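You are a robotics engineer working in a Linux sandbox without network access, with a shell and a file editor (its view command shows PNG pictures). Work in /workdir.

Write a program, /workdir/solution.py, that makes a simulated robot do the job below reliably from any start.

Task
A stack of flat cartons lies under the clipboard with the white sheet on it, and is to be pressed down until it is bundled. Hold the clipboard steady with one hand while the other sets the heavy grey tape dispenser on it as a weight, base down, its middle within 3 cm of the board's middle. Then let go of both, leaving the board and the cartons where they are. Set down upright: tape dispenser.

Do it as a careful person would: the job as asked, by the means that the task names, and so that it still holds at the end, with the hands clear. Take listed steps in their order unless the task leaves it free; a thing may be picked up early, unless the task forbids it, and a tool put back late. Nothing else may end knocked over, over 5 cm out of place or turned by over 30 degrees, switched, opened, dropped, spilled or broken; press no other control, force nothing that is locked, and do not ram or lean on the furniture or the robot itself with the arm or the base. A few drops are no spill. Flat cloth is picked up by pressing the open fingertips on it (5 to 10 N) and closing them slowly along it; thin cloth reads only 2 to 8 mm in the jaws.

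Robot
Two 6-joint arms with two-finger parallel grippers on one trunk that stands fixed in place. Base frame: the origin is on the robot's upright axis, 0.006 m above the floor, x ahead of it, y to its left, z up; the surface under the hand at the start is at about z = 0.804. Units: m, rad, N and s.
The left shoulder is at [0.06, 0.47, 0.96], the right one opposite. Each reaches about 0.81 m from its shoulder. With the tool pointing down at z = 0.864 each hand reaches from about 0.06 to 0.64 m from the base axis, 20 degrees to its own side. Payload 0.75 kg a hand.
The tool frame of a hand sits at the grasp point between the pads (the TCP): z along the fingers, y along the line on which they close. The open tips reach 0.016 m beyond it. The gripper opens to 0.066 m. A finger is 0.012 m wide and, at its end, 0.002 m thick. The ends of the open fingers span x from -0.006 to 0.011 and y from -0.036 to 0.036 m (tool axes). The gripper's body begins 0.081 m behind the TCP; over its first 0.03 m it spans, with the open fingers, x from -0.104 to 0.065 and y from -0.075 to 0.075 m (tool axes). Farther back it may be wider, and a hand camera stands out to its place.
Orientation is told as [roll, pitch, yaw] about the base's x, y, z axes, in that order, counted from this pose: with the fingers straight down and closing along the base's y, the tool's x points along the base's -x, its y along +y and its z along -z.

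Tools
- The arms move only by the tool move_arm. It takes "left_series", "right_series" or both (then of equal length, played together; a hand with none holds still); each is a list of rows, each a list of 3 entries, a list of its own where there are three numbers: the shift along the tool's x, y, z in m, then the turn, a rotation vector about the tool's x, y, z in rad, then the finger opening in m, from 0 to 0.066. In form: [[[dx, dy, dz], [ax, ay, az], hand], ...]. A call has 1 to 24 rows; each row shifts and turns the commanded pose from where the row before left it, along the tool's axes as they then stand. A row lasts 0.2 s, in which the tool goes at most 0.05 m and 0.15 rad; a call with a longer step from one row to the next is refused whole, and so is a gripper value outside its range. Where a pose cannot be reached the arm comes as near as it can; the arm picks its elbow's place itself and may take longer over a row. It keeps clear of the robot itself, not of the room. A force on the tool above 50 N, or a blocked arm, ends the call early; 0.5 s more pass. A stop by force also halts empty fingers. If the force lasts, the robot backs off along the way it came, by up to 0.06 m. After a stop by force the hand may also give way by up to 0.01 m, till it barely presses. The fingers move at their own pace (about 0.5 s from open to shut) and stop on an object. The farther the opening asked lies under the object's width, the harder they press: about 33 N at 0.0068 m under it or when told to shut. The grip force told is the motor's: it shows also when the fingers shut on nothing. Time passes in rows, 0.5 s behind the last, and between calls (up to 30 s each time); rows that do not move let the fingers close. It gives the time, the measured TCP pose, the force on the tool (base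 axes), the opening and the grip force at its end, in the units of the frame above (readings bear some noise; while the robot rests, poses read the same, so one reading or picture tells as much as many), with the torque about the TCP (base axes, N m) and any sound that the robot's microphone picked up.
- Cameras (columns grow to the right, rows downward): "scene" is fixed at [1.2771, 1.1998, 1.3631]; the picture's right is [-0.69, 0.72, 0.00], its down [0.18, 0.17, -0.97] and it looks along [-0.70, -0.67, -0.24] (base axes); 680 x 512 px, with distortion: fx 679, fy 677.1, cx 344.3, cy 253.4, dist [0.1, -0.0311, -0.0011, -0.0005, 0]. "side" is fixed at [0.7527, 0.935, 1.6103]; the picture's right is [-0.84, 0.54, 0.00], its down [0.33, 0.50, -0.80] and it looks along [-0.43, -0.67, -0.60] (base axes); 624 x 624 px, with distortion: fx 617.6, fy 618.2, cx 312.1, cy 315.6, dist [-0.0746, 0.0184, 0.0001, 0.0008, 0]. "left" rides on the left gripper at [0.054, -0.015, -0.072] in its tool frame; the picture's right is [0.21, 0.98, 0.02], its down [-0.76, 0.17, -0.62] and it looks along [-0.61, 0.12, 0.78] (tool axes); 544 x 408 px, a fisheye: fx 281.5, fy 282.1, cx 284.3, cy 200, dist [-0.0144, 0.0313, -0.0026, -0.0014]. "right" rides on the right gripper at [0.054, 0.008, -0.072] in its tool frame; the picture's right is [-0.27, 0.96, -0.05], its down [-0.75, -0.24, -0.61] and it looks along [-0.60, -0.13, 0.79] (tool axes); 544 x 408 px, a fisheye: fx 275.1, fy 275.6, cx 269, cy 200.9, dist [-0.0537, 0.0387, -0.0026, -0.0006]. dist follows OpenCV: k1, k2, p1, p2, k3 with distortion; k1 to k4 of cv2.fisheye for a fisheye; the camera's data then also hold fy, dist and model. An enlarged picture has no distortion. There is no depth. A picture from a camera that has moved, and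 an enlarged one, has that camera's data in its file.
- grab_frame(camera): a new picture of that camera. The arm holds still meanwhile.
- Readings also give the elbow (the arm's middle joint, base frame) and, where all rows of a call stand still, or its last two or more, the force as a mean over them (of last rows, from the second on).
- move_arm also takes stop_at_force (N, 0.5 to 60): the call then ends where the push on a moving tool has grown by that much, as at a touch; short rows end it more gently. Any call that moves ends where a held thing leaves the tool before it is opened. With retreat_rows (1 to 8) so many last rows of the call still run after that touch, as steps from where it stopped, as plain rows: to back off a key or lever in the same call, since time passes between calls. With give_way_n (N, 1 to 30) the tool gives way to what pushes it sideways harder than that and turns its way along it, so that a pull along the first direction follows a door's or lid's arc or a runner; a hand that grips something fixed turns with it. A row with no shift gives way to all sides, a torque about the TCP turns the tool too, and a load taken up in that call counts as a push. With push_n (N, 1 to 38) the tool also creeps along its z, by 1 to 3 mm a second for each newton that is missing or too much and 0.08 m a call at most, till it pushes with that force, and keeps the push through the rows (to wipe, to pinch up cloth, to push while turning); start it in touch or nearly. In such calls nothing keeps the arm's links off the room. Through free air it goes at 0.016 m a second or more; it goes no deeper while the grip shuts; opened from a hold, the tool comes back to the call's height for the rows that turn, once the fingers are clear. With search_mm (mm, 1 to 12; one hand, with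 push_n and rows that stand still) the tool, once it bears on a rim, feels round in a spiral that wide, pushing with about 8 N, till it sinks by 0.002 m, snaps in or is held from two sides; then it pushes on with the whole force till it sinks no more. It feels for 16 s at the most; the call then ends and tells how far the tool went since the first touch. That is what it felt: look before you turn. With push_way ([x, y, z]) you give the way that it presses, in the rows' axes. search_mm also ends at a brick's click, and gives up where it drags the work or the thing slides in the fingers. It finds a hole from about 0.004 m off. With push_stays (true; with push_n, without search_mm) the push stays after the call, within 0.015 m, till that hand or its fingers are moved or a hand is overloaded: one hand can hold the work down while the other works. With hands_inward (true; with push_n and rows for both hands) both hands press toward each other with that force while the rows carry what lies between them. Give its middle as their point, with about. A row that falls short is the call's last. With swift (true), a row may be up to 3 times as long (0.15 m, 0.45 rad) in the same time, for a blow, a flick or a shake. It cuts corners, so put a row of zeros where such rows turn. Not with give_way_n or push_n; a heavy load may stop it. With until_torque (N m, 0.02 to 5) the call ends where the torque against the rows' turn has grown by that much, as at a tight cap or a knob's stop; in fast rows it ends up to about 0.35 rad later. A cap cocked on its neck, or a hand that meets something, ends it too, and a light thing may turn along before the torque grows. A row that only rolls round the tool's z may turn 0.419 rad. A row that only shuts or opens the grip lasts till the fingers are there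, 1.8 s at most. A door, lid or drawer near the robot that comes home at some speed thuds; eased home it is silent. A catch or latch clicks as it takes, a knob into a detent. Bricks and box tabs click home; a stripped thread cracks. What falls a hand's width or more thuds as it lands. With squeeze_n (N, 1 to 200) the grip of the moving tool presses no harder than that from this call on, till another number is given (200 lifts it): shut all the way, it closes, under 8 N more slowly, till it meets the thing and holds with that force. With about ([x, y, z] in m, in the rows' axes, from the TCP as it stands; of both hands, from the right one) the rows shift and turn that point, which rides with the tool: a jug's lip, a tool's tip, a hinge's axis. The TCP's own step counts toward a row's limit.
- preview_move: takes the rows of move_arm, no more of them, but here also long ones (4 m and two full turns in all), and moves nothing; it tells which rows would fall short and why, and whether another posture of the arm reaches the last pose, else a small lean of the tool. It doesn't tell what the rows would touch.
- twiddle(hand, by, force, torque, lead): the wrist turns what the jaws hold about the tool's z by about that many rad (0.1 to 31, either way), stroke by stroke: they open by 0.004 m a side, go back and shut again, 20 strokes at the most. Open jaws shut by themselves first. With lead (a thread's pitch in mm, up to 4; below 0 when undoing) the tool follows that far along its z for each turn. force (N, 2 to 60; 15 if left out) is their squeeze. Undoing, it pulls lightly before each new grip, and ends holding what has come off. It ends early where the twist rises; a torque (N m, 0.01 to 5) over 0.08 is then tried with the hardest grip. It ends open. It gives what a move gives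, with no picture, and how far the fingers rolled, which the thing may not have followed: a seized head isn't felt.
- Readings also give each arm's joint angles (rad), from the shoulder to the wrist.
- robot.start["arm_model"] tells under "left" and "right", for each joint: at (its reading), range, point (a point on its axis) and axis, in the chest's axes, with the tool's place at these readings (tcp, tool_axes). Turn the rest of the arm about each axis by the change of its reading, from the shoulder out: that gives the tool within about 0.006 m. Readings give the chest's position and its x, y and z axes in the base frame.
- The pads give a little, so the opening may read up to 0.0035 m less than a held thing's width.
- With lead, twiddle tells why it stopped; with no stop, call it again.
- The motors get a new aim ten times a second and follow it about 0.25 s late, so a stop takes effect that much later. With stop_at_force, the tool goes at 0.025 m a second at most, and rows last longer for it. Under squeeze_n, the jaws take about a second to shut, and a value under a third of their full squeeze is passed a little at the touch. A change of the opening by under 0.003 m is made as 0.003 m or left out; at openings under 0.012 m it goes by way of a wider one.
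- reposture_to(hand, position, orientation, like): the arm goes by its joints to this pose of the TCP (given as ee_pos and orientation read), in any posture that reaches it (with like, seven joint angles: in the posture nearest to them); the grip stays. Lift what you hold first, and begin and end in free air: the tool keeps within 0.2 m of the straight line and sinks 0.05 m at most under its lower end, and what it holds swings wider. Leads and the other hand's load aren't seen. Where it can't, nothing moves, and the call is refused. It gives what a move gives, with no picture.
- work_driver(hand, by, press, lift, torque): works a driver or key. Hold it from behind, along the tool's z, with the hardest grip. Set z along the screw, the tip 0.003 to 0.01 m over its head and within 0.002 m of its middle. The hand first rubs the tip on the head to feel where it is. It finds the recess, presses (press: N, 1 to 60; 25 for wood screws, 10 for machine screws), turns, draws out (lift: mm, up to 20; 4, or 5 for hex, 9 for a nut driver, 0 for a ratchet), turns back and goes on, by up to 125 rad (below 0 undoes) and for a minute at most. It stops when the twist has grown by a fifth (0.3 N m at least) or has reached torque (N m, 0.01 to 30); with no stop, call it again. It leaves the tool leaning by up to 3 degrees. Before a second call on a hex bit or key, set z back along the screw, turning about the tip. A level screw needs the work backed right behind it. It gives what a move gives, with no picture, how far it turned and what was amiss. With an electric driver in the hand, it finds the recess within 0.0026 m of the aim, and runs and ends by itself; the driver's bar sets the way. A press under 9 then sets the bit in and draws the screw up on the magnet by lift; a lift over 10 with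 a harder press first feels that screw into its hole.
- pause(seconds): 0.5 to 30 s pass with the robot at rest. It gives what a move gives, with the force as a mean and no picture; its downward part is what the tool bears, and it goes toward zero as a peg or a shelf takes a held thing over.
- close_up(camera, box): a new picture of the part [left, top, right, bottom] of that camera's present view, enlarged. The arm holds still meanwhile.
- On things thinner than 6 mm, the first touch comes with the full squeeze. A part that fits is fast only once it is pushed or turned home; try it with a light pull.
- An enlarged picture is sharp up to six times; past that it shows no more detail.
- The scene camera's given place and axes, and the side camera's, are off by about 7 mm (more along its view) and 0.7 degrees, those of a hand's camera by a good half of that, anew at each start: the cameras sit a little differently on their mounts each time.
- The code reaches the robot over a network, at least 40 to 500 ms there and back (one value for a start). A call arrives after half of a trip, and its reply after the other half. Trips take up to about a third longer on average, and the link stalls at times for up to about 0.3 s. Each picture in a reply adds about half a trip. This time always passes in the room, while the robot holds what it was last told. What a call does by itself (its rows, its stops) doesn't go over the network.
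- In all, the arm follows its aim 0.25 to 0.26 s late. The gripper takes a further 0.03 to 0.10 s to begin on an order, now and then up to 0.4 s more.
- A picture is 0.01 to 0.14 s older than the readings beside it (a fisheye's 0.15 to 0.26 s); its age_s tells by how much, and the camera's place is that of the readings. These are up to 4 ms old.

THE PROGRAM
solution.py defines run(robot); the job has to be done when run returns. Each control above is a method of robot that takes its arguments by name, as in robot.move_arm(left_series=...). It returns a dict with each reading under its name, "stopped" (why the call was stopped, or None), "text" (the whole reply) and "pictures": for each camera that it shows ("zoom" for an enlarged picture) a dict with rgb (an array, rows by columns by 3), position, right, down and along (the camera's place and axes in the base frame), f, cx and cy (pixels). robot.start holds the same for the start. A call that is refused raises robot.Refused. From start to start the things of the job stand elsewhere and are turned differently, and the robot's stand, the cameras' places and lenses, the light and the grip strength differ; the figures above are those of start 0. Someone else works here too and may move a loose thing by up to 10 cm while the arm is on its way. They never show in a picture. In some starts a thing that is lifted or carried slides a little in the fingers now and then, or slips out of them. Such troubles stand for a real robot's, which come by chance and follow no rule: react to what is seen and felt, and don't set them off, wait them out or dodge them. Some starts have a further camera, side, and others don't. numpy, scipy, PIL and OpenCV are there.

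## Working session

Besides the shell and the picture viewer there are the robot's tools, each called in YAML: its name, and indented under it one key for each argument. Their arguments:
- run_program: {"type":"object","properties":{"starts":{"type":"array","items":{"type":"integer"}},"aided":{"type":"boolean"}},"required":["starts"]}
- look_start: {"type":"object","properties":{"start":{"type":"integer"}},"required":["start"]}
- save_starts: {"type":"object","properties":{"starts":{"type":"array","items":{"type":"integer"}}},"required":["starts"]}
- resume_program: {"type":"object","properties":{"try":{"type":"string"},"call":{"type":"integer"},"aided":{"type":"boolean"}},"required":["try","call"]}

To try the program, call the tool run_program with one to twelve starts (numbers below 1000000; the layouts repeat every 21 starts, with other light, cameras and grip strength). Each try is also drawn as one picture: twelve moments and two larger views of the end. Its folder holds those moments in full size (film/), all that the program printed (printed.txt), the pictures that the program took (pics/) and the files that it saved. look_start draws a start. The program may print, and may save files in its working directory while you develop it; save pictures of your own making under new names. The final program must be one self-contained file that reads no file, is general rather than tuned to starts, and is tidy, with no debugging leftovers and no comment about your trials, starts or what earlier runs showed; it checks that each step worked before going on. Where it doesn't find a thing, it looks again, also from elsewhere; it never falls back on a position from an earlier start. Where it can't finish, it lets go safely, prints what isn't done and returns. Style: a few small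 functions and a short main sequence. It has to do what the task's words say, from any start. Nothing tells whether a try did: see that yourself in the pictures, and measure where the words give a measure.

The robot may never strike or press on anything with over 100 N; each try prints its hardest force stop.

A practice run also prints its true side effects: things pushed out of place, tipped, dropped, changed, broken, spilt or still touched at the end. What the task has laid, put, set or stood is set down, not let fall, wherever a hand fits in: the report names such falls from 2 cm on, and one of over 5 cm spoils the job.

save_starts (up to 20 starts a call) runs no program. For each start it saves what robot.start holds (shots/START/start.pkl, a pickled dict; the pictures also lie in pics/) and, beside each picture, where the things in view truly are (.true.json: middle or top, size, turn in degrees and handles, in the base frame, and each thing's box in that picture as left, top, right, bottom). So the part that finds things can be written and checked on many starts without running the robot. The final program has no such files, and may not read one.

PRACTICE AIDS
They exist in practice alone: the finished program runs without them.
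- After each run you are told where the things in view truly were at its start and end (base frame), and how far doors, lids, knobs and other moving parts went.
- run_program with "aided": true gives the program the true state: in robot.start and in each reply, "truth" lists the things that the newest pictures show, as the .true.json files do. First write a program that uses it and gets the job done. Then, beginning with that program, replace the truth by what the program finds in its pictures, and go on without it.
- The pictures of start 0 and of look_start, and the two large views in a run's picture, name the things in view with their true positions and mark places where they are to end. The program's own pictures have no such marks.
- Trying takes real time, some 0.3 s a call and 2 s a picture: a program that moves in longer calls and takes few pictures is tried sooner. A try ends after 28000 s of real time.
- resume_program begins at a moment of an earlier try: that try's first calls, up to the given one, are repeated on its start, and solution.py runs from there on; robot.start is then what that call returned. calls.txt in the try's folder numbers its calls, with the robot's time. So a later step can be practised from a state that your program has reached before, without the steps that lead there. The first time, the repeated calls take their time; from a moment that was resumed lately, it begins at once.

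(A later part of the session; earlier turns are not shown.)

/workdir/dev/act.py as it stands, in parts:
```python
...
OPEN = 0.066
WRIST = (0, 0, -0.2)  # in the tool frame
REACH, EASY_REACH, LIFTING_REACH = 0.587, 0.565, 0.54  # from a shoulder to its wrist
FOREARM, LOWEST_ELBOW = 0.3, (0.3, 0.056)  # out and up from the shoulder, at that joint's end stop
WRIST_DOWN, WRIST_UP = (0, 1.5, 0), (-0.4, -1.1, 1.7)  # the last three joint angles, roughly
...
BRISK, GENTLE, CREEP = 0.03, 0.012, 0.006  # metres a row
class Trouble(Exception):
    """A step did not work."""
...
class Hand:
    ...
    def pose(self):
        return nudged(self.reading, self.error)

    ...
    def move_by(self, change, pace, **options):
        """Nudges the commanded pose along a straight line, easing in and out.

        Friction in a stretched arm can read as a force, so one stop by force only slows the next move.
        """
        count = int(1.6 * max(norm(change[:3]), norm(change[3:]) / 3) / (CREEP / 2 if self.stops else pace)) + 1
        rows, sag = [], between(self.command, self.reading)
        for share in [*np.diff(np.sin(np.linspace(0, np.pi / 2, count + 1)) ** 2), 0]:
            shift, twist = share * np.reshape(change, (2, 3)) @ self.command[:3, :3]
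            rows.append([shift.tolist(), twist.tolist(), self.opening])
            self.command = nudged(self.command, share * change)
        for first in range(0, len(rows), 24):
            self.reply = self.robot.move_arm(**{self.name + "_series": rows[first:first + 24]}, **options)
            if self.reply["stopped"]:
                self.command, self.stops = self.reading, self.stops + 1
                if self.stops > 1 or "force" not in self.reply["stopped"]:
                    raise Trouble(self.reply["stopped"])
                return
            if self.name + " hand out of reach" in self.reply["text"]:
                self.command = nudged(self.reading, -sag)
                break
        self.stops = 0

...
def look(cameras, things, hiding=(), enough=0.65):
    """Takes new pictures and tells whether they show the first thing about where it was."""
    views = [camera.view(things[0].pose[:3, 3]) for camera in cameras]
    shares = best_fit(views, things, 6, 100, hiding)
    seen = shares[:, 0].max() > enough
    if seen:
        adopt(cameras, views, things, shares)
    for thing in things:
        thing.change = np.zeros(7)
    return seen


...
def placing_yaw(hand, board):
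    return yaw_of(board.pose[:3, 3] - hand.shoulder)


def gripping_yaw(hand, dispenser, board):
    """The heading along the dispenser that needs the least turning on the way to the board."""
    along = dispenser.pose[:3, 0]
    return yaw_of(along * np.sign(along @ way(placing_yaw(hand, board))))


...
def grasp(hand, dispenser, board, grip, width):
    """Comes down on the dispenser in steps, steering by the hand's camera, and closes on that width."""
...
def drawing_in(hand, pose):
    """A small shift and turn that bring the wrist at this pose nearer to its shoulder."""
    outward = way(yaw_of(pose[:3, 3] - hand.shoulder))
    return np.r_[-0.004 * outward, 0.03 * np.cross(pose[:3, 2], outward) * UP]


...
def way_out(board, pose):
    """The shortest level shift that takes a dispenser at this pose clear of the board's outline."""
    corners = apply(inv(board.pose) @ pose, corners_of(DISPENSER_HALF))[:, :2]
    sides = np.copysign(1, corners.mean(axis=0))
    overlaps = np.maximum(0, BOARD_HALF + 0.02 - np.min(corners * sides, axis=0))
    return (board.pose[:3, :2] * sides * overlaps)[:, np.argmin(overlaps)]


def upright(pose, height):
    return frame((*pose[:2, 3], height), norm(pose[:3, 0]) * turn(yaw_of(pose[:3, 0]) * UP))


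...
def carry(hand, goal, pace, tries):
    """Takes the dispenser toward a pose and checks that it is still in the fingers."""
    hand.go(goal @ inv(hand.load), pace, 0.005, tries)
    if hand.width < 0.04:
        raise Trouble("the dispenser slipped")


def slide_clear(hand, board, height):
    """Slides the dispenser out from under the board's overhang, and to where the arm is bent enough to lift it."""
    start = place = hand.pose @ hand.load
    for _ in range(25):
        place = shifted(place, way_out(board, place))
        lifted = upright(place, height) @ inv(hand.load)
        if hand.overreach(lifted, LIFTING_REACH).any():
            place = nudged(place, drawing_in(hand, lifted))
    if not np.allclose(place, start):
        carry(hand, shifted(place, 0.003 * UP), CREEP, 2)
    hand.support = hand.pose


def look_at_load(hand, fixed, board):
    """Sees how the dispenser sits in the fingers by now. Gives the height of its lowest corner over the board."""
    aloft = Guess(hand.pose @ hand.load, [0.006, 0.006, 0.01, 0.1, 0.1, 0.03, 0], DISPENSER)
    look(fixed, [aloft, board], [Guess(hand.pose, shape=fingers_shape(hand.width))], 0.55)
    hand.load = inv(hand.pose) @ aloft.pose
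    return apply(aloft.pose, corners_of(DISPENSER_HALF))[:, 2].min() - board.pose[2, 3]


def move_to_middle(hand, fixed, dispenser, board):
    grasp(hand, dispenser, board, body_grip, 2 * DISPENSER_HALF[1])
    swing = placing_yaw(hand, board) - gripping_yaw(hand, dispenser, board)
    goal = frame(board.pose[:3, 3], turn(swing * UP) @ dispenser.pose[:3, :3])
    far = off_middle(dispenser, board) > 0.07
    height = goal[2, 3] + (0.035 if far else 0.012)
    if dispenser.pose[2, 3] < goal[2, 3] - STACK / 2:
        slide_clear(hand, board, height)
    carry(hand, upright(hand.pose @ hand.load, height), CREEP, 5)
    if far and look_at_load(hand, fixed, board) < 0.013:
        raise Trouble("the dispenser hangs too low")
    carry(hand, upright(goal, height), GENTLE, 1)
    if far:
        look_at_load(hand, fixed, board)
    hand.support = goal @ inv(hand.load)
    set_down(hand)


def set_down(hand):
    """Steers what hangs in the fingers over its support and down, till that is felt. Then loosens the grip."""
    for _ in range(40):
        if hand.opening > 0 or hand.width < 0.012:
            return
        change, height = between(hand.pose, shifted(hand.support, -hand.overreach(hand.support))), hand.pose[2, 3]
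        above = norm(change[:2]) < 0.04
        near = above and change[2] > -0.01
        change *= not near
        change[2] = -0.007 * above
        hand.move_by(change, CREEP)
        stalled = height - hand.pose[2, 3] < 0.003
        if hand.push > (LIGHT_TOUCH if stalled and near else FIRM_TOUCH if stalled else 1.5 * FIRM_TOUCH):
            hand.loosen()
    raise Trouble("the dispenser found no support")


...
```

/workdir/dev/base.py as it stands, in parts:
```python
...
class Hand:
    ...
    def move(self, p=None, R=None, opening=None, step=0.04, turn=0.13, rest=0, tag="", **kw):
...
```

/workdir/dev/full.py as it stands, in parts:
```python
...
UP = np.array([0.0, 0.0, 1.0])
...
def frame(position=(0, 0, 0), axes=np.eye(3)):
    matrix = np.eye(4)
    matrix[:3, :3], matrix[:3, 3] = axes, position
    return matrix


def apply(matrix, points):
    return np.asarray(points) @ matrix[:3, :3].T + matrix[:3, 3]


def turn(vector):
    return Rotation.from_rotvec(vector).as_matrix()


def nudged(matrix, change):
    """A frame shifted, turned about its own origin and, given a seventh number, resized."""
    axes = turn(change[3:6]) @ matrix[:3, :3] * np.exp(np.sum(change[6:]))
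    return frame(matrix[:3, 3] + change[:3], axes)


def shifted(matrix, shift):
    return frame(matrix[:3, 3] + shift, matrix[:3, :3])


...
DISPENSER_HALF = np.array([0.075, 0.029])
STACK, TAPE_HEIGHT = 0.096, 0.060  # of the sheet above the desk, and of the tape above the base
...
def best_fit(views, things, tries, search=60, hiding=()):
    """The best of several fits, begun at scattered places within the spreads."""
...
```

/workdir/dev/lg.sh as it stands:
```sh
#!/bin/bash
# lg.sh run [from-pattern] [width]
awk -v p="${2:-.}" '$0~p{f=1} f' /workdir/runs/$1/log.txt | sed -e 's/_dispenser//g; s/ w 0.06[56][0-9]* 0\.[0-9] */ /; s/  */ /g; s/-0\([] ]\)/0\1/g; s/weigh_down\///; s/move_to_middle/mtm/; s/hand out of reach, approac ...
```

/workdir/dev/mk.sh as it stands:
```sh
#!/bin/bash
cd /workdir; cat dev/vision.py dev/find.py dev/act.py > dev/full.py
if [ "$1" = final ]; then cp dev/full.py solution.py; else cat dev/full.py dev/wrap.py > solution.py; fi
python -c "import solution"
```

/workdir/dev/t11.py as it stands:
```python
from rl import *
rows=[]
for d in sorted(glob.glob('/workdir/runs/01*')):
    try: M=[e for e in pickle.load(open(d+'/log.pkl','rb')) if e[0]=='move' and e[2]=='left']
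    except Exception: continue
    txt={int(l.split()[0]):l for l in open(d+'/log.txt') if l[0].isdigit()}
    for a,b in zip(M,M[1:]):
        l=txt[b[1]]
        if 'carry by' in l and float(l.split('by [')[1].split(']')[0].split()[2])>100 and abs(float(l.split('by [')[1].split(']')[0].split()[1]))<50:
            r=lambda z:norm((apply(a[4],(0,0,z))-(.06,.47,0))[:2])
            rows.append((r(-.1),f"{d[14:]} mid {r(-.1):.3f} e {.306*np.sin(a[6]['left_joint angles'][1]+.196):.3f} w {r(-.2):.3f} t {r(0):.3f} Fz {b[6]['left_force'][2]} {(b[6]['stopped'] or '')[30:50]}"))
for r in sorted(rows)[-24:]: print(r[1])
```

```bash
cd /workdir && dev/lg.sh 015_start41 'grasp/grip' 230 | head -70; cd dev && python t11.py
```

```text
43 111s l igh_down/mtm/grasp/grip by [0 0 0] at [563.2 124.4 829.5] lag [-1 5 -7] F [-17 6 5] w 0.0605 33.1 T[555 99 833] y-88.0 t0
44 117s l mtm/carry by [0 0 136] at [555.3 128.3 837.6] miss[-7.9 3.9 -128.0][3.3 6.3 0.6] lag [0 0 0] F [3 -2 -2] w 0.0605 33.1 stopped in row 24 (left hand): the arm was blocked;  T[549 104 840] y-88.0 t7
45 119s l set_down by [0 0 -7] at [555.2 128.5 836.9] lag [0 0 6] F [-10 6 5] w 0.0605 33.2 T[549 104 839] y-88.0 t6 C[557 -168 900] y-178.0 t1
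46 120s l set_down/loosen/grip by [0 0 0] at [555.5 128.3 837.5] lag [0 0 7] F [-11 4 5] T[546 106 833] y-88.0 t0 C[557 -168 899] y-178.0 t1
47 124s l let_go by [0 0 100] at [553.8 129.4 912.9] miss[-1.7 1.1 -24.6][0.8 2.1 0.6] lag [-1 1 -18] F [-2 1 -8] T[545 106 833] y-88.0 t0 C[557 -168 900] y-178.0 t1
48 126s l let_go by [2 -1 25] at [556.2 128.5 936.9] miss[0.7 0.2 -0.6][0.1 0.3 0.1] lag [-1 1 -18] F [-1 0 -8] 
49 127s l let_go/grip by [0 0 0] at [556.3 128.5 937.0] lag [-1 1 -18] F [-1 0 -8] 
50 131s l locate by [-27 56 23] at [530.3 186.0 967.4] miss[1.3 1.1 7.1][-0.2 -2.6 -0.9] lag [1 2 -11] F [-4 2 -7] 
 FIT 51 locate [0.88 1.00] views [-1.1 -0.0 4.0][0.6 0.1 0.2] things [546.2 109.4 800.3]y-88.1 t0.0 s1.054 [557.9 -168.3 901.5]y-88.4 t0.0 s1.054 
53 142s l mtm/grasp by [16 -62 -65] at [545.9 121.5 925.0] miss[0.2 -2.9 18.7][-0.7 0.1 -1.9] lag [1 -1 8] F [-7 1 3] 
54 144s l mtm/grasp by [0 3 -19] at [546.8 125.0 909.4] miss[1.1 0.6 3.1][-0.5 -0.7 0.1] lag [2 0 11] F [3 -1 4] 
 FIT 55 mtm/grasp [0.80] views [-0.6 -0.5 -3.4][-0.3 -1.2 -0.1] things [552.6 115.2 800.3]y-87.7 t0.0 s1.054 
56 148s l mtm/grasp by [6 6 -30] at [549.7 129.3 872.2] miss[-2.3 -0.9 -4.2][0.3 0.7 0.3] lag [0 -1 7] F [-16 4 3] 
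 FIT 57 mtm/grasp [0.81] views [0.1 0.0 -0.8][-0.4 1.0 -0.0] things [551.7 114.9 800.3]y-87.4 t0.0 s1.054 
58 151s l mtm/grasp by [1 1 0] at [552.8 129.4 871.7] miss[1.7 -0.5 0.4][-0.1 -0.1 -0.3] lag [1 -1 7] F [1 -1 3] 
59 152s l mtm/grasp by [-2 1 -5] at [552.3 130.0 868.7] miss[1.2 0.1 2.4][-0.2 -0.5 -0.2] lag [2 -1 9] F [6 -2 3] 
60 154s l mtm/grasp by [-1 0 -7] at [551.6 130.2 862.4] miss[0.5 0.3 1.1][-0.2 0.1 0.2] lag [3 -1 10] F [4 -2 5] 
61 155s l mtm/grasp by [-1 0 -7] at [550.5 130.7 852.4] miss[-0.6 0.8 -2.9][0.0 0.6 0.0] lag [2 0 7] F [-9 2 5] 
62 157s l mtm/grasp by [1 -1 -9] at [550.9 130.4 843.9] miss[-0.2 0.5 0.6][0.1 -0.1 -0.1] lag [2 0 8] F [-6 3 6] 
63 159s l mtm/grasp by [0 0 -13] at [550.1 130.6 830.2] miss[-1.0 0.7 -1.1][0.1 0.2 0.1] lag [1 1 7] F [-15 6 6] 
64 160s l igh_down/mtm/grasp/grip by [0 0 0] at [550.6 130.6 830.2] lag [2 1 7] F [-9 8 5] w 0.0605 33.6 T[544 106 833] y-88.0 t0 C[558 -168 899] y-178.0 t1
66 170s l mtm/carry by [0 0 136] at [547.0 132.8 925.3] miss[-3.6 2.2 -41.0][2.2 3.3 0.2] lag [-2 3 -34] F [3 -2 -17] w 0.0605 32.5 T[543 109 926] y-87.0 t4
67 173s l mtm/carry by [4 -2 41] at [551.6 129.5 964.3] miss[1.0 -1.1 -2.0][0.2 0.3 -0.4] lag [-1 2 -36] F [1 -2 -15] w 0.0605 33.5 T[547 106 965] y-87.0 t0
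 FIT 69 h_down/mtm/look_at_load [0.88 0.82 0.99 1.00] views [-4.2 1.6 10.3][-0.1 -0.9 0.1] [-11.0 -3.4 2.3][0.0 -0.6 -0.1] things [546.1 107.1 933.5]y-87.5 t1.1 s1.054 [557.9 -168.3 901.5]y-88.4 t0.0 s1.054 
71 185s l mtm/carry by [-30 -242 3] at [524.9 -111.0 991.8] miss[-24.0 36.2 24.5][0.7 -5.0 0.1] lag [3 3 -12] F [-21 31 -9] w 0.0605 32.9 T[532 -131 997] y-50.0 t7
 FIT 73 h_down/mtm/look_at_load [0.67 0.85 0.99 0.97] views [-0.7 -2.0 2.1][0.2 -0.2 -0.0] [-3.0 3.3 6.5][-0.1 -0.3 0.1] things [535.0 -129.6 965.5]y-50.7 t8.1 s1.054 [557.9 -168.3 901.5]y-88.4 t0.0 s1.054 
74 192s l mtm/set_down by [1 -6 -7] at [523.0 -120.0 984.7] lag [-1 0 -12] F [-12 14 -5] w 0.0605 33.0 T[531 -139 988] y-52.0 t1
75 194s l mtm/set_down by [3 3 -7] at [526.8 -116.8 960.3] lag [0 0 -29] F [8 -11 -5] w 0.0605 32.2 T[534 -136 964] y-52.0 t2
76 195s l mtm/set_down by [-1 0 -7] at [525.9 -116.6 934.0] lag [0 0 -49] F [28 -35 -8] w 0.0605 32.3 T[533 -137 937] y-52.0 t2
77 197s l mtm/set_down by [0 0 -7] at [526.3 -116.8 930.3] lag [0 0 -45] F [29 -35 -7] w 0.0605 33.2 T[533 -137 934] y-52.0 t2 C[558 -168 899] y-179.0 t1
78 198s l mtm/set_down by [0 0 -7] at [526.1 -116.7 929.7] lag [0 0 0] F [-16 19 -3] w 0.0605 32.7 stopped in row 2 (left hand): the force on the tool passed its limit at 50 N ;  T[533 -137 933] y-52.0 t1 C[558 -168 900] y-179.0 t
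79 200s l mtm/set_down by [0 0 -7] at [526.4 -117.0 929.2] lag [0 0 6] F [4 -4 3] w 0.0605 33.1 
80 201s l ove_to_middle/set_down/loosen/grip by [0 0 0] at [526.4 -117.0 929.2] lag [0 0 6] F [-4 5 2] T[532 -137 932] y-52.0 t1 C[558 -168 899] y-179.0 t1
81 205s l let_go by [-15 19 100] at [513.2 -99.7 1002.1] miss[-13.2 17.3 -27.1][1.5 0.9 0.2] lag [2 -2 -21] F [15 -17 -2] 
82 207s l let_go by [-2 1 27] at [510.8 -97.3 1024.9] miss[-15.6 19.7 -4.3][0.3 0.5 0.0] lag [2 -1 -25] F [1 -2 -7] 
83 208s l let_go/grip by [0 0 0] at [510.8 -97.3 1025.0] lag [2 -1 -25] F [0 -2 -7] 
84 212s l locate by [-134 157 36] at [377.5 59.4 1077.2] miss[1.0 -0.5 15.7][0.6 -3.3 1.2] lag [3 -1 -9] F [11 -12 2] 
 FIT 85 locate [0.83 1.00] views [2.4 -4.6 8.0][1.2 0.2 1.0] things [531.0 -136.0 901.5]y-52.0 t0.0 s1.054 [557.9 -168.3 901.5]y-88.4 t0.0 s1.054 
87 223s l mtm/grasp by [114 -144 -78] at [487.8 -86.8 1025.2] miss[-6.3 1.9 17.7][-0.9 -0.2 -3.9] lag [-3 1 9] F [-13 14 -1] 
88 225s l mtm/grasp by [6 -2 -18] at [497.4 -86.3 1007.3] miss[3.3 2.4 -0.2][-0.2 -0.4 0.4] lag [0 3 8] F [-14 18 -1] 
 FIT 89 mtm/grasp [0.80] views [-0.5 -0.3 -2.0][0.5 -0.1 -0.1] things [537.0 -133.2 901.5]y-52.1 t0.0 s1.054 
90 228s l mtm/grasp by [3 1 -28] at [497.9 -90.8 983.4] miss[-2.2 -5.0 6.0][-0.5 -0.2 -0.4] lag [-2 -2 14] F [-1 0 5] 
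 FIT 91 mtm/grasp [0.79] views [-0.1 -0.1 -0.4][0.2 -0.6 -0.0] things [538.2 -132.6 901.5]y-52.1 t0.0 s1.054 
92 232s l mtm/grasp by [4 6 -11] at [501.9 -84.9 970.3] miss[0.5 0.4 -2.2][-0.2 -0.1 0.2] lag [-2 -2 12] F [4 -5 5] 
93 233s l mtm/grasp by [-1 0 -3] at [501.4 -84.5 965.3] miss[0.0 0.8 -2.2][0.5 0.3 0.0] lag [-2 -1 10] F [-15 16 -2] 
94 234s l mtm/grasp by [0 -1 -3] at [502.0 -85.4 965.5] miss[0.6 -0.1 3.0][0.1 -0.2 -0.0] lag [-1 -1 13] F [-1 0 4] 
95 236s l mtm/grasp by [-1 0 -9] at [502.8 -86.3 958.4] miss[1.4 -1.0 1.9][-0.1 -0.3 0.0] lag [0 -2 15] F [1 -3 6] 
96 238s l mtm/grasp by [-1 1 -14] at [500.7 -85.7 944.2] miss[-0.7 -0.4 -0.3][-0.1 0.2 -0.1] lag [0 -2 15] F [2 -4 6] 
97 240s l mtm/grasp by [1 0 -12] at [502.8 -85.1 933.1] miss[1.4 0.2 0.6][-0.0 -0.2 0.3] lag [1 -2 15] F [2 -3 5] 
98 241s l igh_down/mtm/grasp/grip by [0 0 0] at [502.8 -85.0 932.4] lag [1 -2 15] F [-2 1 4] w 0.0605 33.0 T[533 -136 931] y-53.0 t1
99 243s l mtm/carry by [0 0 12] at [502.4 -84.9 932.9] miss[-0.4 0.1 -11.5][0.4 0.4 0.2] lag [1 -2 3] F [-4 4 -1] w 0.0605 33.1 T[532 -136 931] y-53.0 t1
100 245s l mtm/carry by [0 0 12] at [501.7 -84.5 933.2] miss[-1.1 0.5 -11.2][0.8 0.6 0.3] lag [0 -2 -8] F [2 -2 -6] w 0.0605 33.3 C[557 -167 899] y-178.0 t1
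101 247s l mtm/carry by [1 -1 11] at [502.0 -83.5 934.0] miss[-0.8 1.5 -10.4][1.0 0.8 -0.2] lag [-1 0 -18] F [6 -7 -7] w 0.0605 33.2 T[532 -135 932] y-53.0 t1
102 249s l mtm/carry by [1 -2 10] at [501.7 -83.6 934.2] miss[-1.1 1.4 -10.2][0.9 0.8 0.0] lag [-2 1 -29] F [10 -13 -7] w 0.0605 33.2 
103 250s l mtm/carry by [1 -1 10] at [501.8 -83.9 934.6] miss[-1.0 1.1 -9.8][0.9 0.7 -0.1] lag [-3 2 -38] F [5 -6 -12] w 0.0605 32.6 T[532 -135 933] y-53.0 t1
104 253s l mtm/carry by [21 -37 10] at [524.3 -120.6 973.2] miss[1.9 0.2 28.8][-1.8 -1.6 -0.1] lag [-1 3 -10] F [-21 29 -7] w 0.0605 33.2 T[555 -171 975] y-52.0 t4
105 255s l mtm/set_down by [-2 0 -7] at [523.5 -120.2 966.6] lag [0 3 -9] F [-22 29 -8] w 0.0605 33.0 T[556 -170 966] y-52.0 t1
106 256s l mtm/set_down by [-1 -1 -7] at [521.3 -122.7 960.0] lag [-1 1 -9] F [-21 28 -8] w 0.0605 33.2 T[553 -173 959] y-52.0 t1
107 258s l mtm/set_down by [1 2 -7] at [520.9 -122.4 949.1] lag [-3 0 -13] F [3 -3 -3] w 0.0605 32.8 T[553 -172 948] y-52.0 t1
108 259s l mtm/set_down by [1 2 -7] at [522.1 -122.4 950.2] lag [-3 -2 -5] F [0 -1 0] w 0.0605 32.4 T[553 -172 950] y-52.0 t2
109 261s l mtm/set_down by [0 2 -7] at [522.5 -119.5 939.7] lag [-3 -1 -8] F [6 -6 0] w 0.0605 33.3 T[554 -170 939] y-52.0 t1
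110 262s l mtm/set_down by [0 0 -7] at [522.5 -119.9 935.5] lag [-3 -1 -5] F [-8 8 -3] w 0.0605 32.9 T[554 -170 935] y-52.0 t1
111 264s l mtm/set_down by [0 0 -7] at [523.0 -120.0 935.0] lag [-3 -1 1] F [2 -4 2] w 0.0605 33.2 T[554 -170 935] y-52.0 t2
112 265s l mtm/set_down by [0 0 -7] at [523.6 -120.4 933.1] lag [-2 -2 6] F [2 -4 4] w 0.0607 33.0 T[555 -171 932] y-52.0 t1
113 267s l ove_to_middle/set_down/loosen/grip by [0 0 0] at [524.3 -121.1 935.0] lag [-1 -2 8] F [5 -8 5] T[556 -171 932] y-52.0 t1
114 271s l let_go by [-6 8 100] at [518.7 -112.9 1002.0] miss[-5.6 8.2 -33.0][2.2 1.4 0.1] lag [-1 -2 -25] F [0 0 -8] 
115 273s l let_go by [-1 0 33] at [518.3 -113.5 1035.9] miss[-6.0 7.6 0.9][-0.0 0.3 -0.1] lag [0 -2 -24] F [-2 0 -8] 
116 274s l let_go/grip by [0 0 0] at [518.3 -113.5 1035.9] lag [0 -2 -24] F [-1 0 -8] 
117 278s l locate by [-135 162 26] at [386.1 49.1 1076.6] miss[2.5 0.3 15.1][0.9 -3.8 2.8] lag [2 -2 -9] F [14 -17 6] 
 FIT 118 locate [0.79 0.99] views [-1.1 0.9 -1.1][-1.1 0.1 0.1] things [555.1 -171.6 901.5]y-52.0 t0.0 s1.054 [557.9 -168.3 901.5]y-88.4 t0.0 s1.054 
010_start2 mid 0.483 e 0.267 w 0.473 t 0.499 Fz -16.4 
011_start17 mid 0.488 e 0.236 w 0.455 t 0.530 Fz -16.5 
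015_start29 mid 0.504 e 0.288 w 0.494 t 0.526 Fz -16.9 
010_start16 mid 0.534 e 0.249 w 0.485 t 0.586 Fz -17.0 
012_start17 mid 0.534 e 0.273 w 0.525 t 0.554 Fz -15.4 
011_start19 mid 0.535 e 0.283 w 0.501 t 0.577 Fz -17.3 
011_start19 mid 0.537 e 0.280 w 0.505 t 0.577 Fz 0.6  the held thing left
013_start27 mid 0.544 e 0.286 w 0.534 t 0.559 Fz -15.1 
010_start20 mid 0.544 e 0.270 w 0.516 t 0.584 Fz -15.3 
011_start6 mid 0.547 e 0.288 w 0.540 t 0.560 Fz -16.8 
011_start0 mid 0.548 e 0.279 w 0.551 t 0.556 Fz -15.6 
015_start41 mid 0.548 e 0.267 w 0.508 t 0.599 Fz -16.9 
012_start15 mid 0.549 e 0.296 w 0.533 t 0.578 Fz -15.2 
013_start36 mid 0.551 e 0.279 w 0.488 t 0.618 Fz -0.1 the held thing left 
015_start37 mid 0.551 e 0.260 w 0.501 t 0.607 Fz -16.5 
013_start36 mid 0.551 e 0.279 w 0.489 t 0.618 Fz -16.6 
013_start36 mid 0.560 e 0.285 w 0.493 t 0.632 Fz 0.0  the force on the to
013_start36 mid 0.561 e 0.285 w 0.493 t 0.633 Fz -1.1  the force on the to
015_start41 mid 0.562 e 0.273 w 0.522 t 0.612 Fz -1.9  the arm was blocked
011_start17 mid 0.566 e 0.296 w 0.579 t 0.565 Fz -1.4  the force on the to
011_start17 mid 0.570 e 0.297 w 0.581 t 0.570 Fz -1.1  the force on the to
011_start17 mid 0.573 e 0.298 w 0.582 t 0.575 Fz -1.7  the force on the to
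011_start17 mid 0.578 e 0.299 w 0.584 t 0.582 Fz 1.7  the force on the to
011_start17 mid 0.582 e 0.299 w 0.586 t 0.590 Fz -1.0  the force on the to
```

```bash
cd /workdir && cp dev/act.py dev/act_v2.py && python - <<'E'
s=open('dev/act.py').read()
def rep(a,b):
    global s
    assert s.count(a)==1,a
    s=s.replace(a,b)
rep('''WRIST = (0, 0, -0.2)  # in the tool frame
REACH, EASY_REACH, LIFTING_REACH = 0.587, 0.565, 0.54  # from a shoulder to its wrist
''','''PALM, WRIST = (0, 0, -0.1), (0, 0, -0.2)  # in the tool frame
REACH, EASY_REACH = 0.587, 0.565  # from a shoulder to its wrist
LEVERS = (0.53, 0.505, 0.48)  # level distances from a shoulder to its palm at which to try lifting
''')
rep('''        Friction in a stretched arm can read as a force, so one stop by force only slows the next move.
''','''        Friction can stop a stretched arm in free air, so a single stop only slows the next move.
''')
rep('''if self.stops > 1 or "force" not in self.reply["stopped"]:''','''if self.stops > 1 or "held thing" in self.reply["stopped"]:''')
rep('shares = best_fit(views, things, 6, 100, hiding)','shares = best_fit(views, things, 12, 100, hiding)')
a=s.index('def slide_clear'); b=s.index('def look_at_load')
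s=s[:a]+'''def slide_clear(hand, board, lever):
    """Slides the dispenser out from under the board's overhang, and to within a lever of the shoulder."""
    start = place = hand.support @ hand.load
    for _ in range(25):
        place = shifted(place, way_out(board, place))
        reading = nudged(place @ inv(hand.load), -hand.error)
        if norm((apply(reading, PALM) - hand.shoulder)[:2]) > lever:
            place = nudged(place, drawing_in(hand, reading))
    if not np.allclose(place, start):
        carry(hand, shifted(place, 0.003 * UP), CREEP, 2)
        hand.support = hand.pose


'''+s[b:]
a=s.index('def move_to_middle'); b=s.index('def set_down')
s=s[:a]+'''def lift(hand, fixed, board, height):
    """Lifts the dispenser off the desk, from nearer by each time that the shoulder stalls."""
    for lever in LEVERS:
        slide_clear(hand, board, lever)
        aloft = upright(hand.support @ hand.load, board.pose[2, 3] + height)
        carry(hand, aloft, CREEP, 1)
        if not hand.stops:
            break
    carry(hand, aloft, CREEP, 4)
    if look_at_load(hand, fixed, board) < 0.013:
        raise Trouble("the dispenser hangs too low")


def move_to_middle(hand, fixed, dispenser, board):
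    """Carries the dispenser over from the desk, or shifts it if it already stands on the board."""
    grasp(hand, dispenser, board, body_grip, 2 * DISPENSER_HALF[1])
    swing = placing_yaw(hand, board) - gripping_yaw(hand, dispenser, board)
    goal = frame(board.pose[:3, 3], turn(swing * UP) @ dispenser.pose[:3, :3])
    if dispenser.pose[2, 3] < goal[2, 3] - STACK / 2:
        lift(hand, fixed, board, 0.035)
        carry(hand, shifted(goal, 0.035 * UP), GENTLE, 1)
        look_at_load(hand, fixed, board)
    else:
        carry(hand, shifted(dispenser.pose, 0.012 * UP), CREEP, 3)
        carry(hand, shifted(goal, 0.012 * UP), GENTLE, 1)
    hand.support = goal @ inv(hand.load)
    set_down(hand)


'''+s[b:]
open('dev/act.py','w').write(s)
E
grep -h -o "stopped in row[^;]*" runs/*/log.txt | sed 's/row [0-9]*//' | sort | uniq -c; dev/mk.sh
```

```text
      1 stopped in  (left hand): the arm was blocked
     13 stopped in  (left hand): the force on the tool passed its limit at 50 N (the readings are from after the stop)
      1 stopped in  (left hand): the force on the tool passed its limit at 53 N (the readings are from after the stop)
      4 stopped in  (left hand): the held thing left the tool
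```

run_program:
  starts: [41,36,38,21]
  aided: true

```text
start 41: the program ran to its end; ended at 264 s after 104 calls; force stops 0; side effects: none; picture: runs/016_start41/film.png
truly, at the start (base frame, m): tape dispenser middle [0.577, 0.188, 0.833], turned -87.0 degrees; clipboard middle [0.557, -0.168, 0.899], turned -179.0 degrees; stereo power button middle [0.492, 0.864, 0.889], slid to -0.0 (shut 0.0, open 0.002); stereo source button middle [0.525, 0.865, 0.889], slid to -0.0 (shut 0.0, open 0.002); stereo tuning knob middle [0.507, 0.924, 0.9], turned to 0.0 degrees (shut 0.0, open 270.0); puzzle box middle [0.557, -0.168, 0.832], turned -179.0 degrees; stereo disc lid middle [0.63, 0.881, 0.89], turned to -0.0 degrees (shut 0.0, open 100.0); coiled handset cord middle [0.501, 0.434, 0.809]; music disc middle [0.63, 0.89, 0.88], turned -149.0 degrees; stereo middle [0.632, 0.897, 0.962], turned 1.0 degrees; stereo back button middle [0.736, 0.841, 0.889], slid to -0.0 (shut 0.0, open 0.002)
truly, at the end (base frame, m): tape dispenser middle [0.554, -0.176, 0.931], turned -52.0 degrees; clipboard middle [0.558, -0.168, 0.899], turned -179.0 degrees; computer mouse middle [0.552, -0.45, 0.814], turned -83.0 degrees; left mouse button middle [0.574, -0.431, 0.817], slid to -0.0 (shut 0.0, open 0.001); mouse wheel middle [0.58, -0.446, 0.819], turned to 0.0 degrees (shut 0.0, open 360.0); right mouse button middle [0.578, -0.461, 0.817], slid to -0.0 (shut 0.0, open 0.001); puzzle box middle [0.557, -0.168, 0.832], turned -179.0 degrees; second binder clip lever middle [0.52, -0.584, 0.82], turned to -0.0 degrees (shut 0.0, open 38.0); binder clip middle [0.519, -0.578, 0.809], turned 7.0 degrees; black dish middle [0.541, -0.583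, 0.817], turned -179.0 degrees; first binder clip lever middle [0.563, -0.582, 0.82], turned to -0.0 degrees (shut 0.0, open 38.0); binder clip middle [0.563, -0.588, 0.809], turned -171.0 degrees; keyboard esc key middle [0.252, -0.535, 0.727], slid to -0.0 (shut 0.0, open 0.004); keyboard tick key middle [0.226, -0.535, 0.725], slid to -0.0 (shut 0.0, open 0.004); keyboard f one key middle [0.251, -0.575, 0.727], slid to -0.0 (shut 0.0, open 0.004); keyboard one key middle [0.226, -0.555, 0.725], slid to -0.0 (shut 0.0, open 0.004)
truly, parts that move: stereo power button slides from 0 (shut) to 2 (open) mm: -0 at the start, -0 to -0 on the way, -0 at the end; stereo source button slides from 0 (shut) to 2 (open) mm: -0 at the start, -0 to -0 on the way, -0 at the end; stereo tuning knob turns from 0 (shut) to 270 (open) degrees: 0 at the start, 0 to 0 on the way, 0 at the end; stereo disc lid turns from 0 (shut) to 100 (open) degrees: -0 at the start, -0 to -0 on the way, -0 at the end; stereo back button slides from 0 (shut) to 2 (open) mm: -0 at the start, -0 to -0 on the way, -0 at the end; left mouse button slides from 0 (shut) to 1 (open) mm: -0 at the start, -0 to -0 on the way, -0 at the end; mouse wheel turns from 0 (shut) to 360 (open) degrees: 0 at the start, 0 to 0 on the way, 0 at the end; right mouse button slides from 0 (shut) to 1 (open) mm: -0 at the start, -0 to -0 on the way, -0 at the end
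Starting over: the fingers did not get round the dispenser
Done: the dispenser stands 9 mm from the board's middle.

start 36: the program ran to its end; ended at 363 s after 163 calls; force stops 0; side effects: none; picture: runs/016_start36/film.png
truly, at the start (base frame, m): tape dispenser middle [0.551, 0.149, 0.753], turned -106.0 degrees; clipboard middle [0.525, -0.114, 0.814], turned 174.0 degrees; puzzle box middle [0.525, -0.114, 0.752], turned 174.0 degrees; left mouse button middle [0.51, -0.356, 0.738], slid to -0.0 (shut 0.0, open 0.001); computer mouse middle [0.488, -0.37, 0.735], turned -90.0 degrees; mouse wheel middle [0.514, -0.37, 0.74], turned to 0.0 degrees (shut 0.0, open 360.0); blue screen cloth middle [0.428, 0.319, 0.722], its own corners [[0.511, 0.388, 0.722], [0.363, 0.401, 0.721], [0.35, 0.255, 0.721], [0.496, 0.241, 0.721]], 100% lying open; right mouse button middle [0.511, -0.384, 0.739], slid to -0.0 (shut 0.0, open 0.001); second binder clip lever middle [0.443, -0.49, 0.741], turned to -0.0 degrees (shut 0.0, open 38.0); binder clip middle [0.443, -0.484, 0.731], turned 0.0 degrees; black dish middle [0.462, -0.491, 0.739], turned 174.0 degrees; first binder clip lever middle [0.482, -0.492, 0.741], turned to -0.0 degrees (shut 0.0, open 38.0); red jar lid middle [0.711, 0.242, 0.813], turned -116.0 degrees; top desk drawer middle [0.513, 0.045, 0.591], slid to 0.0 (shut 0.0, open 0.367)
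truly, at the end (base frame, m): tape dispenser middle [0.562, 0.057, 0.753], turned -103.0 degrees; clipboard middle [0.516, -0.105, 0.814], turned 179.0 degrees; computer mouse middle [0.488, -0.37, 0.735], turned -90.0 degrees; left mouse button middle [0.51, -0.356, 0.738], slid to -0.0 (shut 0.0, open 0.001); red jar lid middle [0.711, 0.242, 0.813], turned -116.0 degrees; puzzle box middle [0.519, -0.109, 0.752], turned 176.0 degrees; second binder clip lever middle [0.443, -0.49, 0.741], turned to -0.0 degrees (shut 0.0, open 38.0); black dish middle [0.462, -0.491, 0.739], turned 174.0 degrees; first binder clip lever middle [0.482, -0.492, 0.741], turned to -0.0 degrees (shut 0.0, open 38.0); binder clip middle [0.483, -0.498, 0.731], turned -178.0 degrees; white jar middle [0.711, 0.242, 0.769], turned -116.0 degrees; blue screen cloth middle [0.428, 0.319, 0.722], its own corners [[0.511, 0.388, 0.722], [0.363, 0.401, 0.721], [0.35, 0.255, 0.721], [0.496, 0.241, 0.721]], 100% lying open; telephone flash key middle [0.672, 0.355, 0.753], slid to -0.0 (shut 0.0, open 0.002); keyboard tick key middle [0.181, -0.411, 0.654], slid to -0.0 (shut 0.0, open 0.003); keyboard one key middle [0.178, -0.429, 0.654], slid to -0.0 (shut 0.0, open 0.003); telephone redial key middle [0.675, 0.386, 0.753], slid to -0.0 (shut 0.0, open 0.002)
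truly, parts that move: left mouse button slides from 0 (shut) to 1 (open) mm: -0 at the start, -0 to -0 on the way, -0 at the end; mouse wheel turns from 0 (shut) to 360 (open) degrees: 0 at the start, 0 to 0 on the way, 0 at the end; right mouse button slides from 0 (shut) to 1 (open) mm: -0 at the start, -0 to -0 on the way, -0 at the end; second binder clip lever turns from 0 (shut) to 38 (open) degrees: -0 at the start, -0 to -0 on the way, -0 at the end; first binder clip lever turns from 0 (shut) to 38 (open) degrees: -0 at the start, -0 to -0 on the way, -0 at the end; top desk drawer slides from 0 (shut) to 367 (open) mm: 0 at the start, 0 to 0 on the way, 0 at the end; keyboard esc key slides from 0 (shut) to 3 (open) mm: -0 at the start, -0 to -0 on the way, -0 at the end; keyboard tick key slides from 0 (shut) to 3 (open) mm: -0 at the start, -0 to -0 on the way, -0 at the end
Starting over: the dispenser is not where it was
Starting over: the fingers did not get round the dispenser
Starting over: the fingers did not get round the dispenser
Starting over: the fingers did not get round the dispenser
Starting over: the fingers did not get round the dispenser
Starting over: the fingers did not get round the dispenser
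Starting over: the fingers did not get round the dispenser
Starting over: the fingers did not get round the dispenser
Starting over: the fingers did not get round the dispenser
Starting over: the fingers did not get round the dispenser
The clipboard is not weighed down as asked: the dispenser is not on the board's middle

start 38: the program ran to its end; ended at 465 s after 206 calls; force stops 0; side effects: none; picture: runs/016_start38/film.png
truly, at the start (base frame, m): tape dispenser middle [0.587, 0.156, 0.831], turned -102.0 degrees; clipboard middle [0.539, -0.061, 0.897], turned -177.0 degrees; puzzle box middle [0.539, -0.061, 0.83], turned -177.0 degrees; coiled handset cord middle [0.468, 0.539, 0.808]; computer mouse middle [0.558, -0.35, 0.812], turned -109.0 degrees; left mouse button middle [0.586, -0.344, 0.816], slid to -0.0 (shut 0.0, open 0.001); mouse wheel middle [0.584, -0.359, 0.817], turned to 0.0 degrees (shut 0.0, open 360.0); right mouse button middle [0.576, -0.373, 0.816], slid to -0.0 (shut 0.0, open 0.001); stereo disc lid middle [0.586, 0.988, 0.889], turned to -0.0 degrees (shut 0.0, open 100.0); music disc middle [0.586, 0.997, 0.878], turned -147.0 degrees; telephone handset middle [0.668, 0.571, 0.852], turned -87.0 degrees; keyboard esc key middle [0.243, -0.435, 0.725], slid to -0.0 (shut 0.0, open 0.004); blue screen cloth middle [0.365, 0.388, 0.797], its own corners [[0.444, 0.476, 0.798], [0.283, 0.466, 0.797], [0.292, 0.307, 0.797], [0.451, 0.316, 0.797]], 100% lying open; keyboard tick key middle [0.217, -0.435, 0.724], slid to -0.0 (shut 0.0, open 0.004); telephone redial key middle [0.62, 0.5, 0.831], slid to -0.0 (shut 0.0, open 0.002)
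truly, at the end (base frame, m): tape dispenser middle [0.65, 0.137, 0.831], turned -89.0 degrees; clipboard middle [0.506, -0.045, 0.897], turned -164.0 degrees; computer mouse middle [0.558, -0.35, 0.812], turned -109.0 degrees; left mouse button middle [0.586, -0.344, 0.816], slid to -0.0 (shut 0.0, open 0.001); mouse wheel middle [0.584, -0.359, 0.817], turned to 0.0 degrees (shut 0.0, open 360.0); right mouse button middle [0.576, -0.373, 0.816], slid to -0.0 (shut 0.0, open 0.001); puzzle box middle [0.539, -0.061, 0.83], turned -177.0 degrees; second binder clip lever middle [0.511, -0.478, 0.819], turned to -0.0 degrees (shut 0.0, open 38.0); binder clip middle [0.51, -0.472, 0.808], turned 9.0 degrees; black dish middle [0.532, -0.476, 0.816], turned -177.0 degrees; first binder clip lever middle [0.554, -0.474, 0.819], turned to -0.0 degrees (shut 0.0, open 38.0); binder clip middle [0.555, -0.48, 0.808], turned -169.0 degrees; telephone flash key middle [0.622, 0.466, 0.831], slid to -0.0 (shut 0.0, open 0.002); telephone hash key middle [0.651, 0.463, 0.831], slid to -0.0 (shut 0.0, open 0.002); telephone number nine key middle [0.672, 0.464, 0.831], slid to -0.0 (shut 0.0, open 0.002); tissue box middle [0.82, 0.16, 0.882], turned -73.0 degrees
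truly, parts that move: left mouse button slides from 0 (shut) to 1 (open) mm: -0 at the start, -0 to -0 on the way, -0 at the end; mouse wheel turns from 0 (shut) to 360 (open) degrees: 0 at the start, 0 to 0 on the way, 0 at the end; right mouse button slides from 0 (shut) to 1 (open) mm: -0 at the start, -0 to -0 on the way, -0 at the end; stereo disc lid turns from 0 (shut) to 100 (open) degrees: -0 at the start, -0 to -0 on the way, -0 at the end; keyboard esc key slides from 0 (shut) to 4 (open) mm: -0 at the start, -0 to -0 on the way, -0 at the end; keyboard tick key slides from 0 (shut) to 4 (open) mm: -0 at the start, -0 to -0 on the way, -0 at the end; telephone redial key slides from 0 (shut) to 2 (open) mm: -0 at the start, -0 to -0 on the way, -0 at the end; keyboard f one key slides from 0 (shut) to 4 (open) mm: -0 at the start, -0 to -0 on the way, -0 at the end
Starting over: the fingers did not get round the dispenser
Starting over: the fingers did not get round the dispenser
Starting over: the fingers did not get round the dispenser
Starting over: the fingers did not get round the dispenser
Starting over: the fingers did not get round the dispenser
Starting over: the fingers did not get round the dispenser
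Starting over: the fingers did not get round the dispenser
Starting over: the fingers did not close on the dispenser
Starting over: the fingers did not close on the dispenser
Starting over: the fingers did not close on the dispenser
The clipboard is not weighed down as asked: the dispenser is not on the board's middle

start 21: the program ran to its end; ended at 157 s after 63 calls; force stops 0; side effects: none; picture: runs/016_start21/film.png
truly, at the start (base frame, m): tape dispenser middle [0.545, 0.167, 0.843], turned -105.0 degrees; clipboard middle [0.526, -0.071, 0.911], turned 178.0 degrees; puzzle box middle [0.526, -0.071, 0.842], turned 178.0 degrees; computer mouse middle [0.541, -0.357, 0.823], turned -110.0 degrees; left mouse button middle [0.57, -0.351, 0.827], slid to -0.0 (shut 0.0, open 0.001); mouse wheel middle [0.568, -0.367, 0.828], turned to 0.0 degrees (shut 0.0, open 360.0); right mouse button middle [0.559, -0.38, 0.827], slid to -0.0 (shut 0.0, open 0.001); blue screen cloth middle [0.389, 0.405, 0.808], its own corners [[0.477, 0.487, 0.808], [0.311, 0.493, 0.807], [0.306, 0.328, 0.807], [0.47, 0.323, 0.807]], 100% lying open
truly, at the end (base frame, m): tape dispenser middle [0.529, -0.073, 0.944], turned -49.0 degrees; clipboard middle [0.528, -0.072, 0.911], turned 178.0 degrees; computer mouse middle [0.541, -0.357, 0.823], turned -110.0 degrees; left mouse button middle [0.57, -0.351, 0.827], slid to -0.0 (shut 0.0, open 0.001); mouse wheel middle [0.568, -0.367, 0.828], turned to 0.0 degrees (shut 0.0, open 360.0); right mouse button middle [0.559, -0.38, 0.827], slid to -0.0 (shut 0.0, open 0.001); puzzle box middle [0.526, -0.071, 0.842], turned 178.0 degrees; first binder clip lever middle [0.519, -0.55, 0.829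], turned to -0.0 degrees (shut 0.0, open 38.0); keyboard esc key middle [0.189, -0.428, 0.734], slid to -0.0 (shut 0.0, open 0.004); second binder clip lever middle [0.48, -0.571, 0.829], turned to -0.0 degrees (shut 0.0, open 38.0); black dish middle [0.499, -0.561, 0.827], turned -154.0 degrees; binder clip middle [0.477, -0.566, 0.818], turned 32.0 degrees; binder clip middle [0.523, -0.555, 0.818], turned -146.0 degrees; keyboard tick key middle [0.162, -0.426, 0.732], slid to -0.0 (shut 0.0, open 0.004); keyboard f one key middle [0.186, -0.469, 0.734], slid to -0.0 (shut 0.0, open 0.004); keyboard one key middle [0.161, -0.447, 0.732], slid to -0.0 (shut 0.0, open 0.004)
truly, parts that move: left mouse button slides from 0 (shut) to 1 (open) mm: -0 at the start, -0 to -0 on the way, -0 at the end; mouse wheel turns from 0 (shut) to 360 (open) degrees: 0 at the start, 0 to 0 on the way, 0 at the end; right mouse button slides from 0 (shut) to 1 (open) mm: -0 at the start, -0 to -0 on the way, -0 at the end; first binder clip lever turns from 0 (shut) to 38 (open) degrees: -0 at the start, -0 to -0 on the way, -0 at the end; second binder clip lever turns from 0 (shut) to 38 (open) degrees: -0 at the start, -0 to -0 on the way, -0 at the end; keyboard esc key slides from 0 (shut) to 4 (open) mm: -0 at the start, -0 to -0 on the way, -0 at the end; keyboard tick key slides from 0 (shut) to 4 (open) mm: -0 at the start, -0 to -0 on the way, -0 at the end; keyboard f one key slides from 0 (shut) to 4 (open) mm: -0 at the start, -0 to -0 on the way, -0 at the end
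Done: the dispenser stands 3 mm from the board's middle.
```

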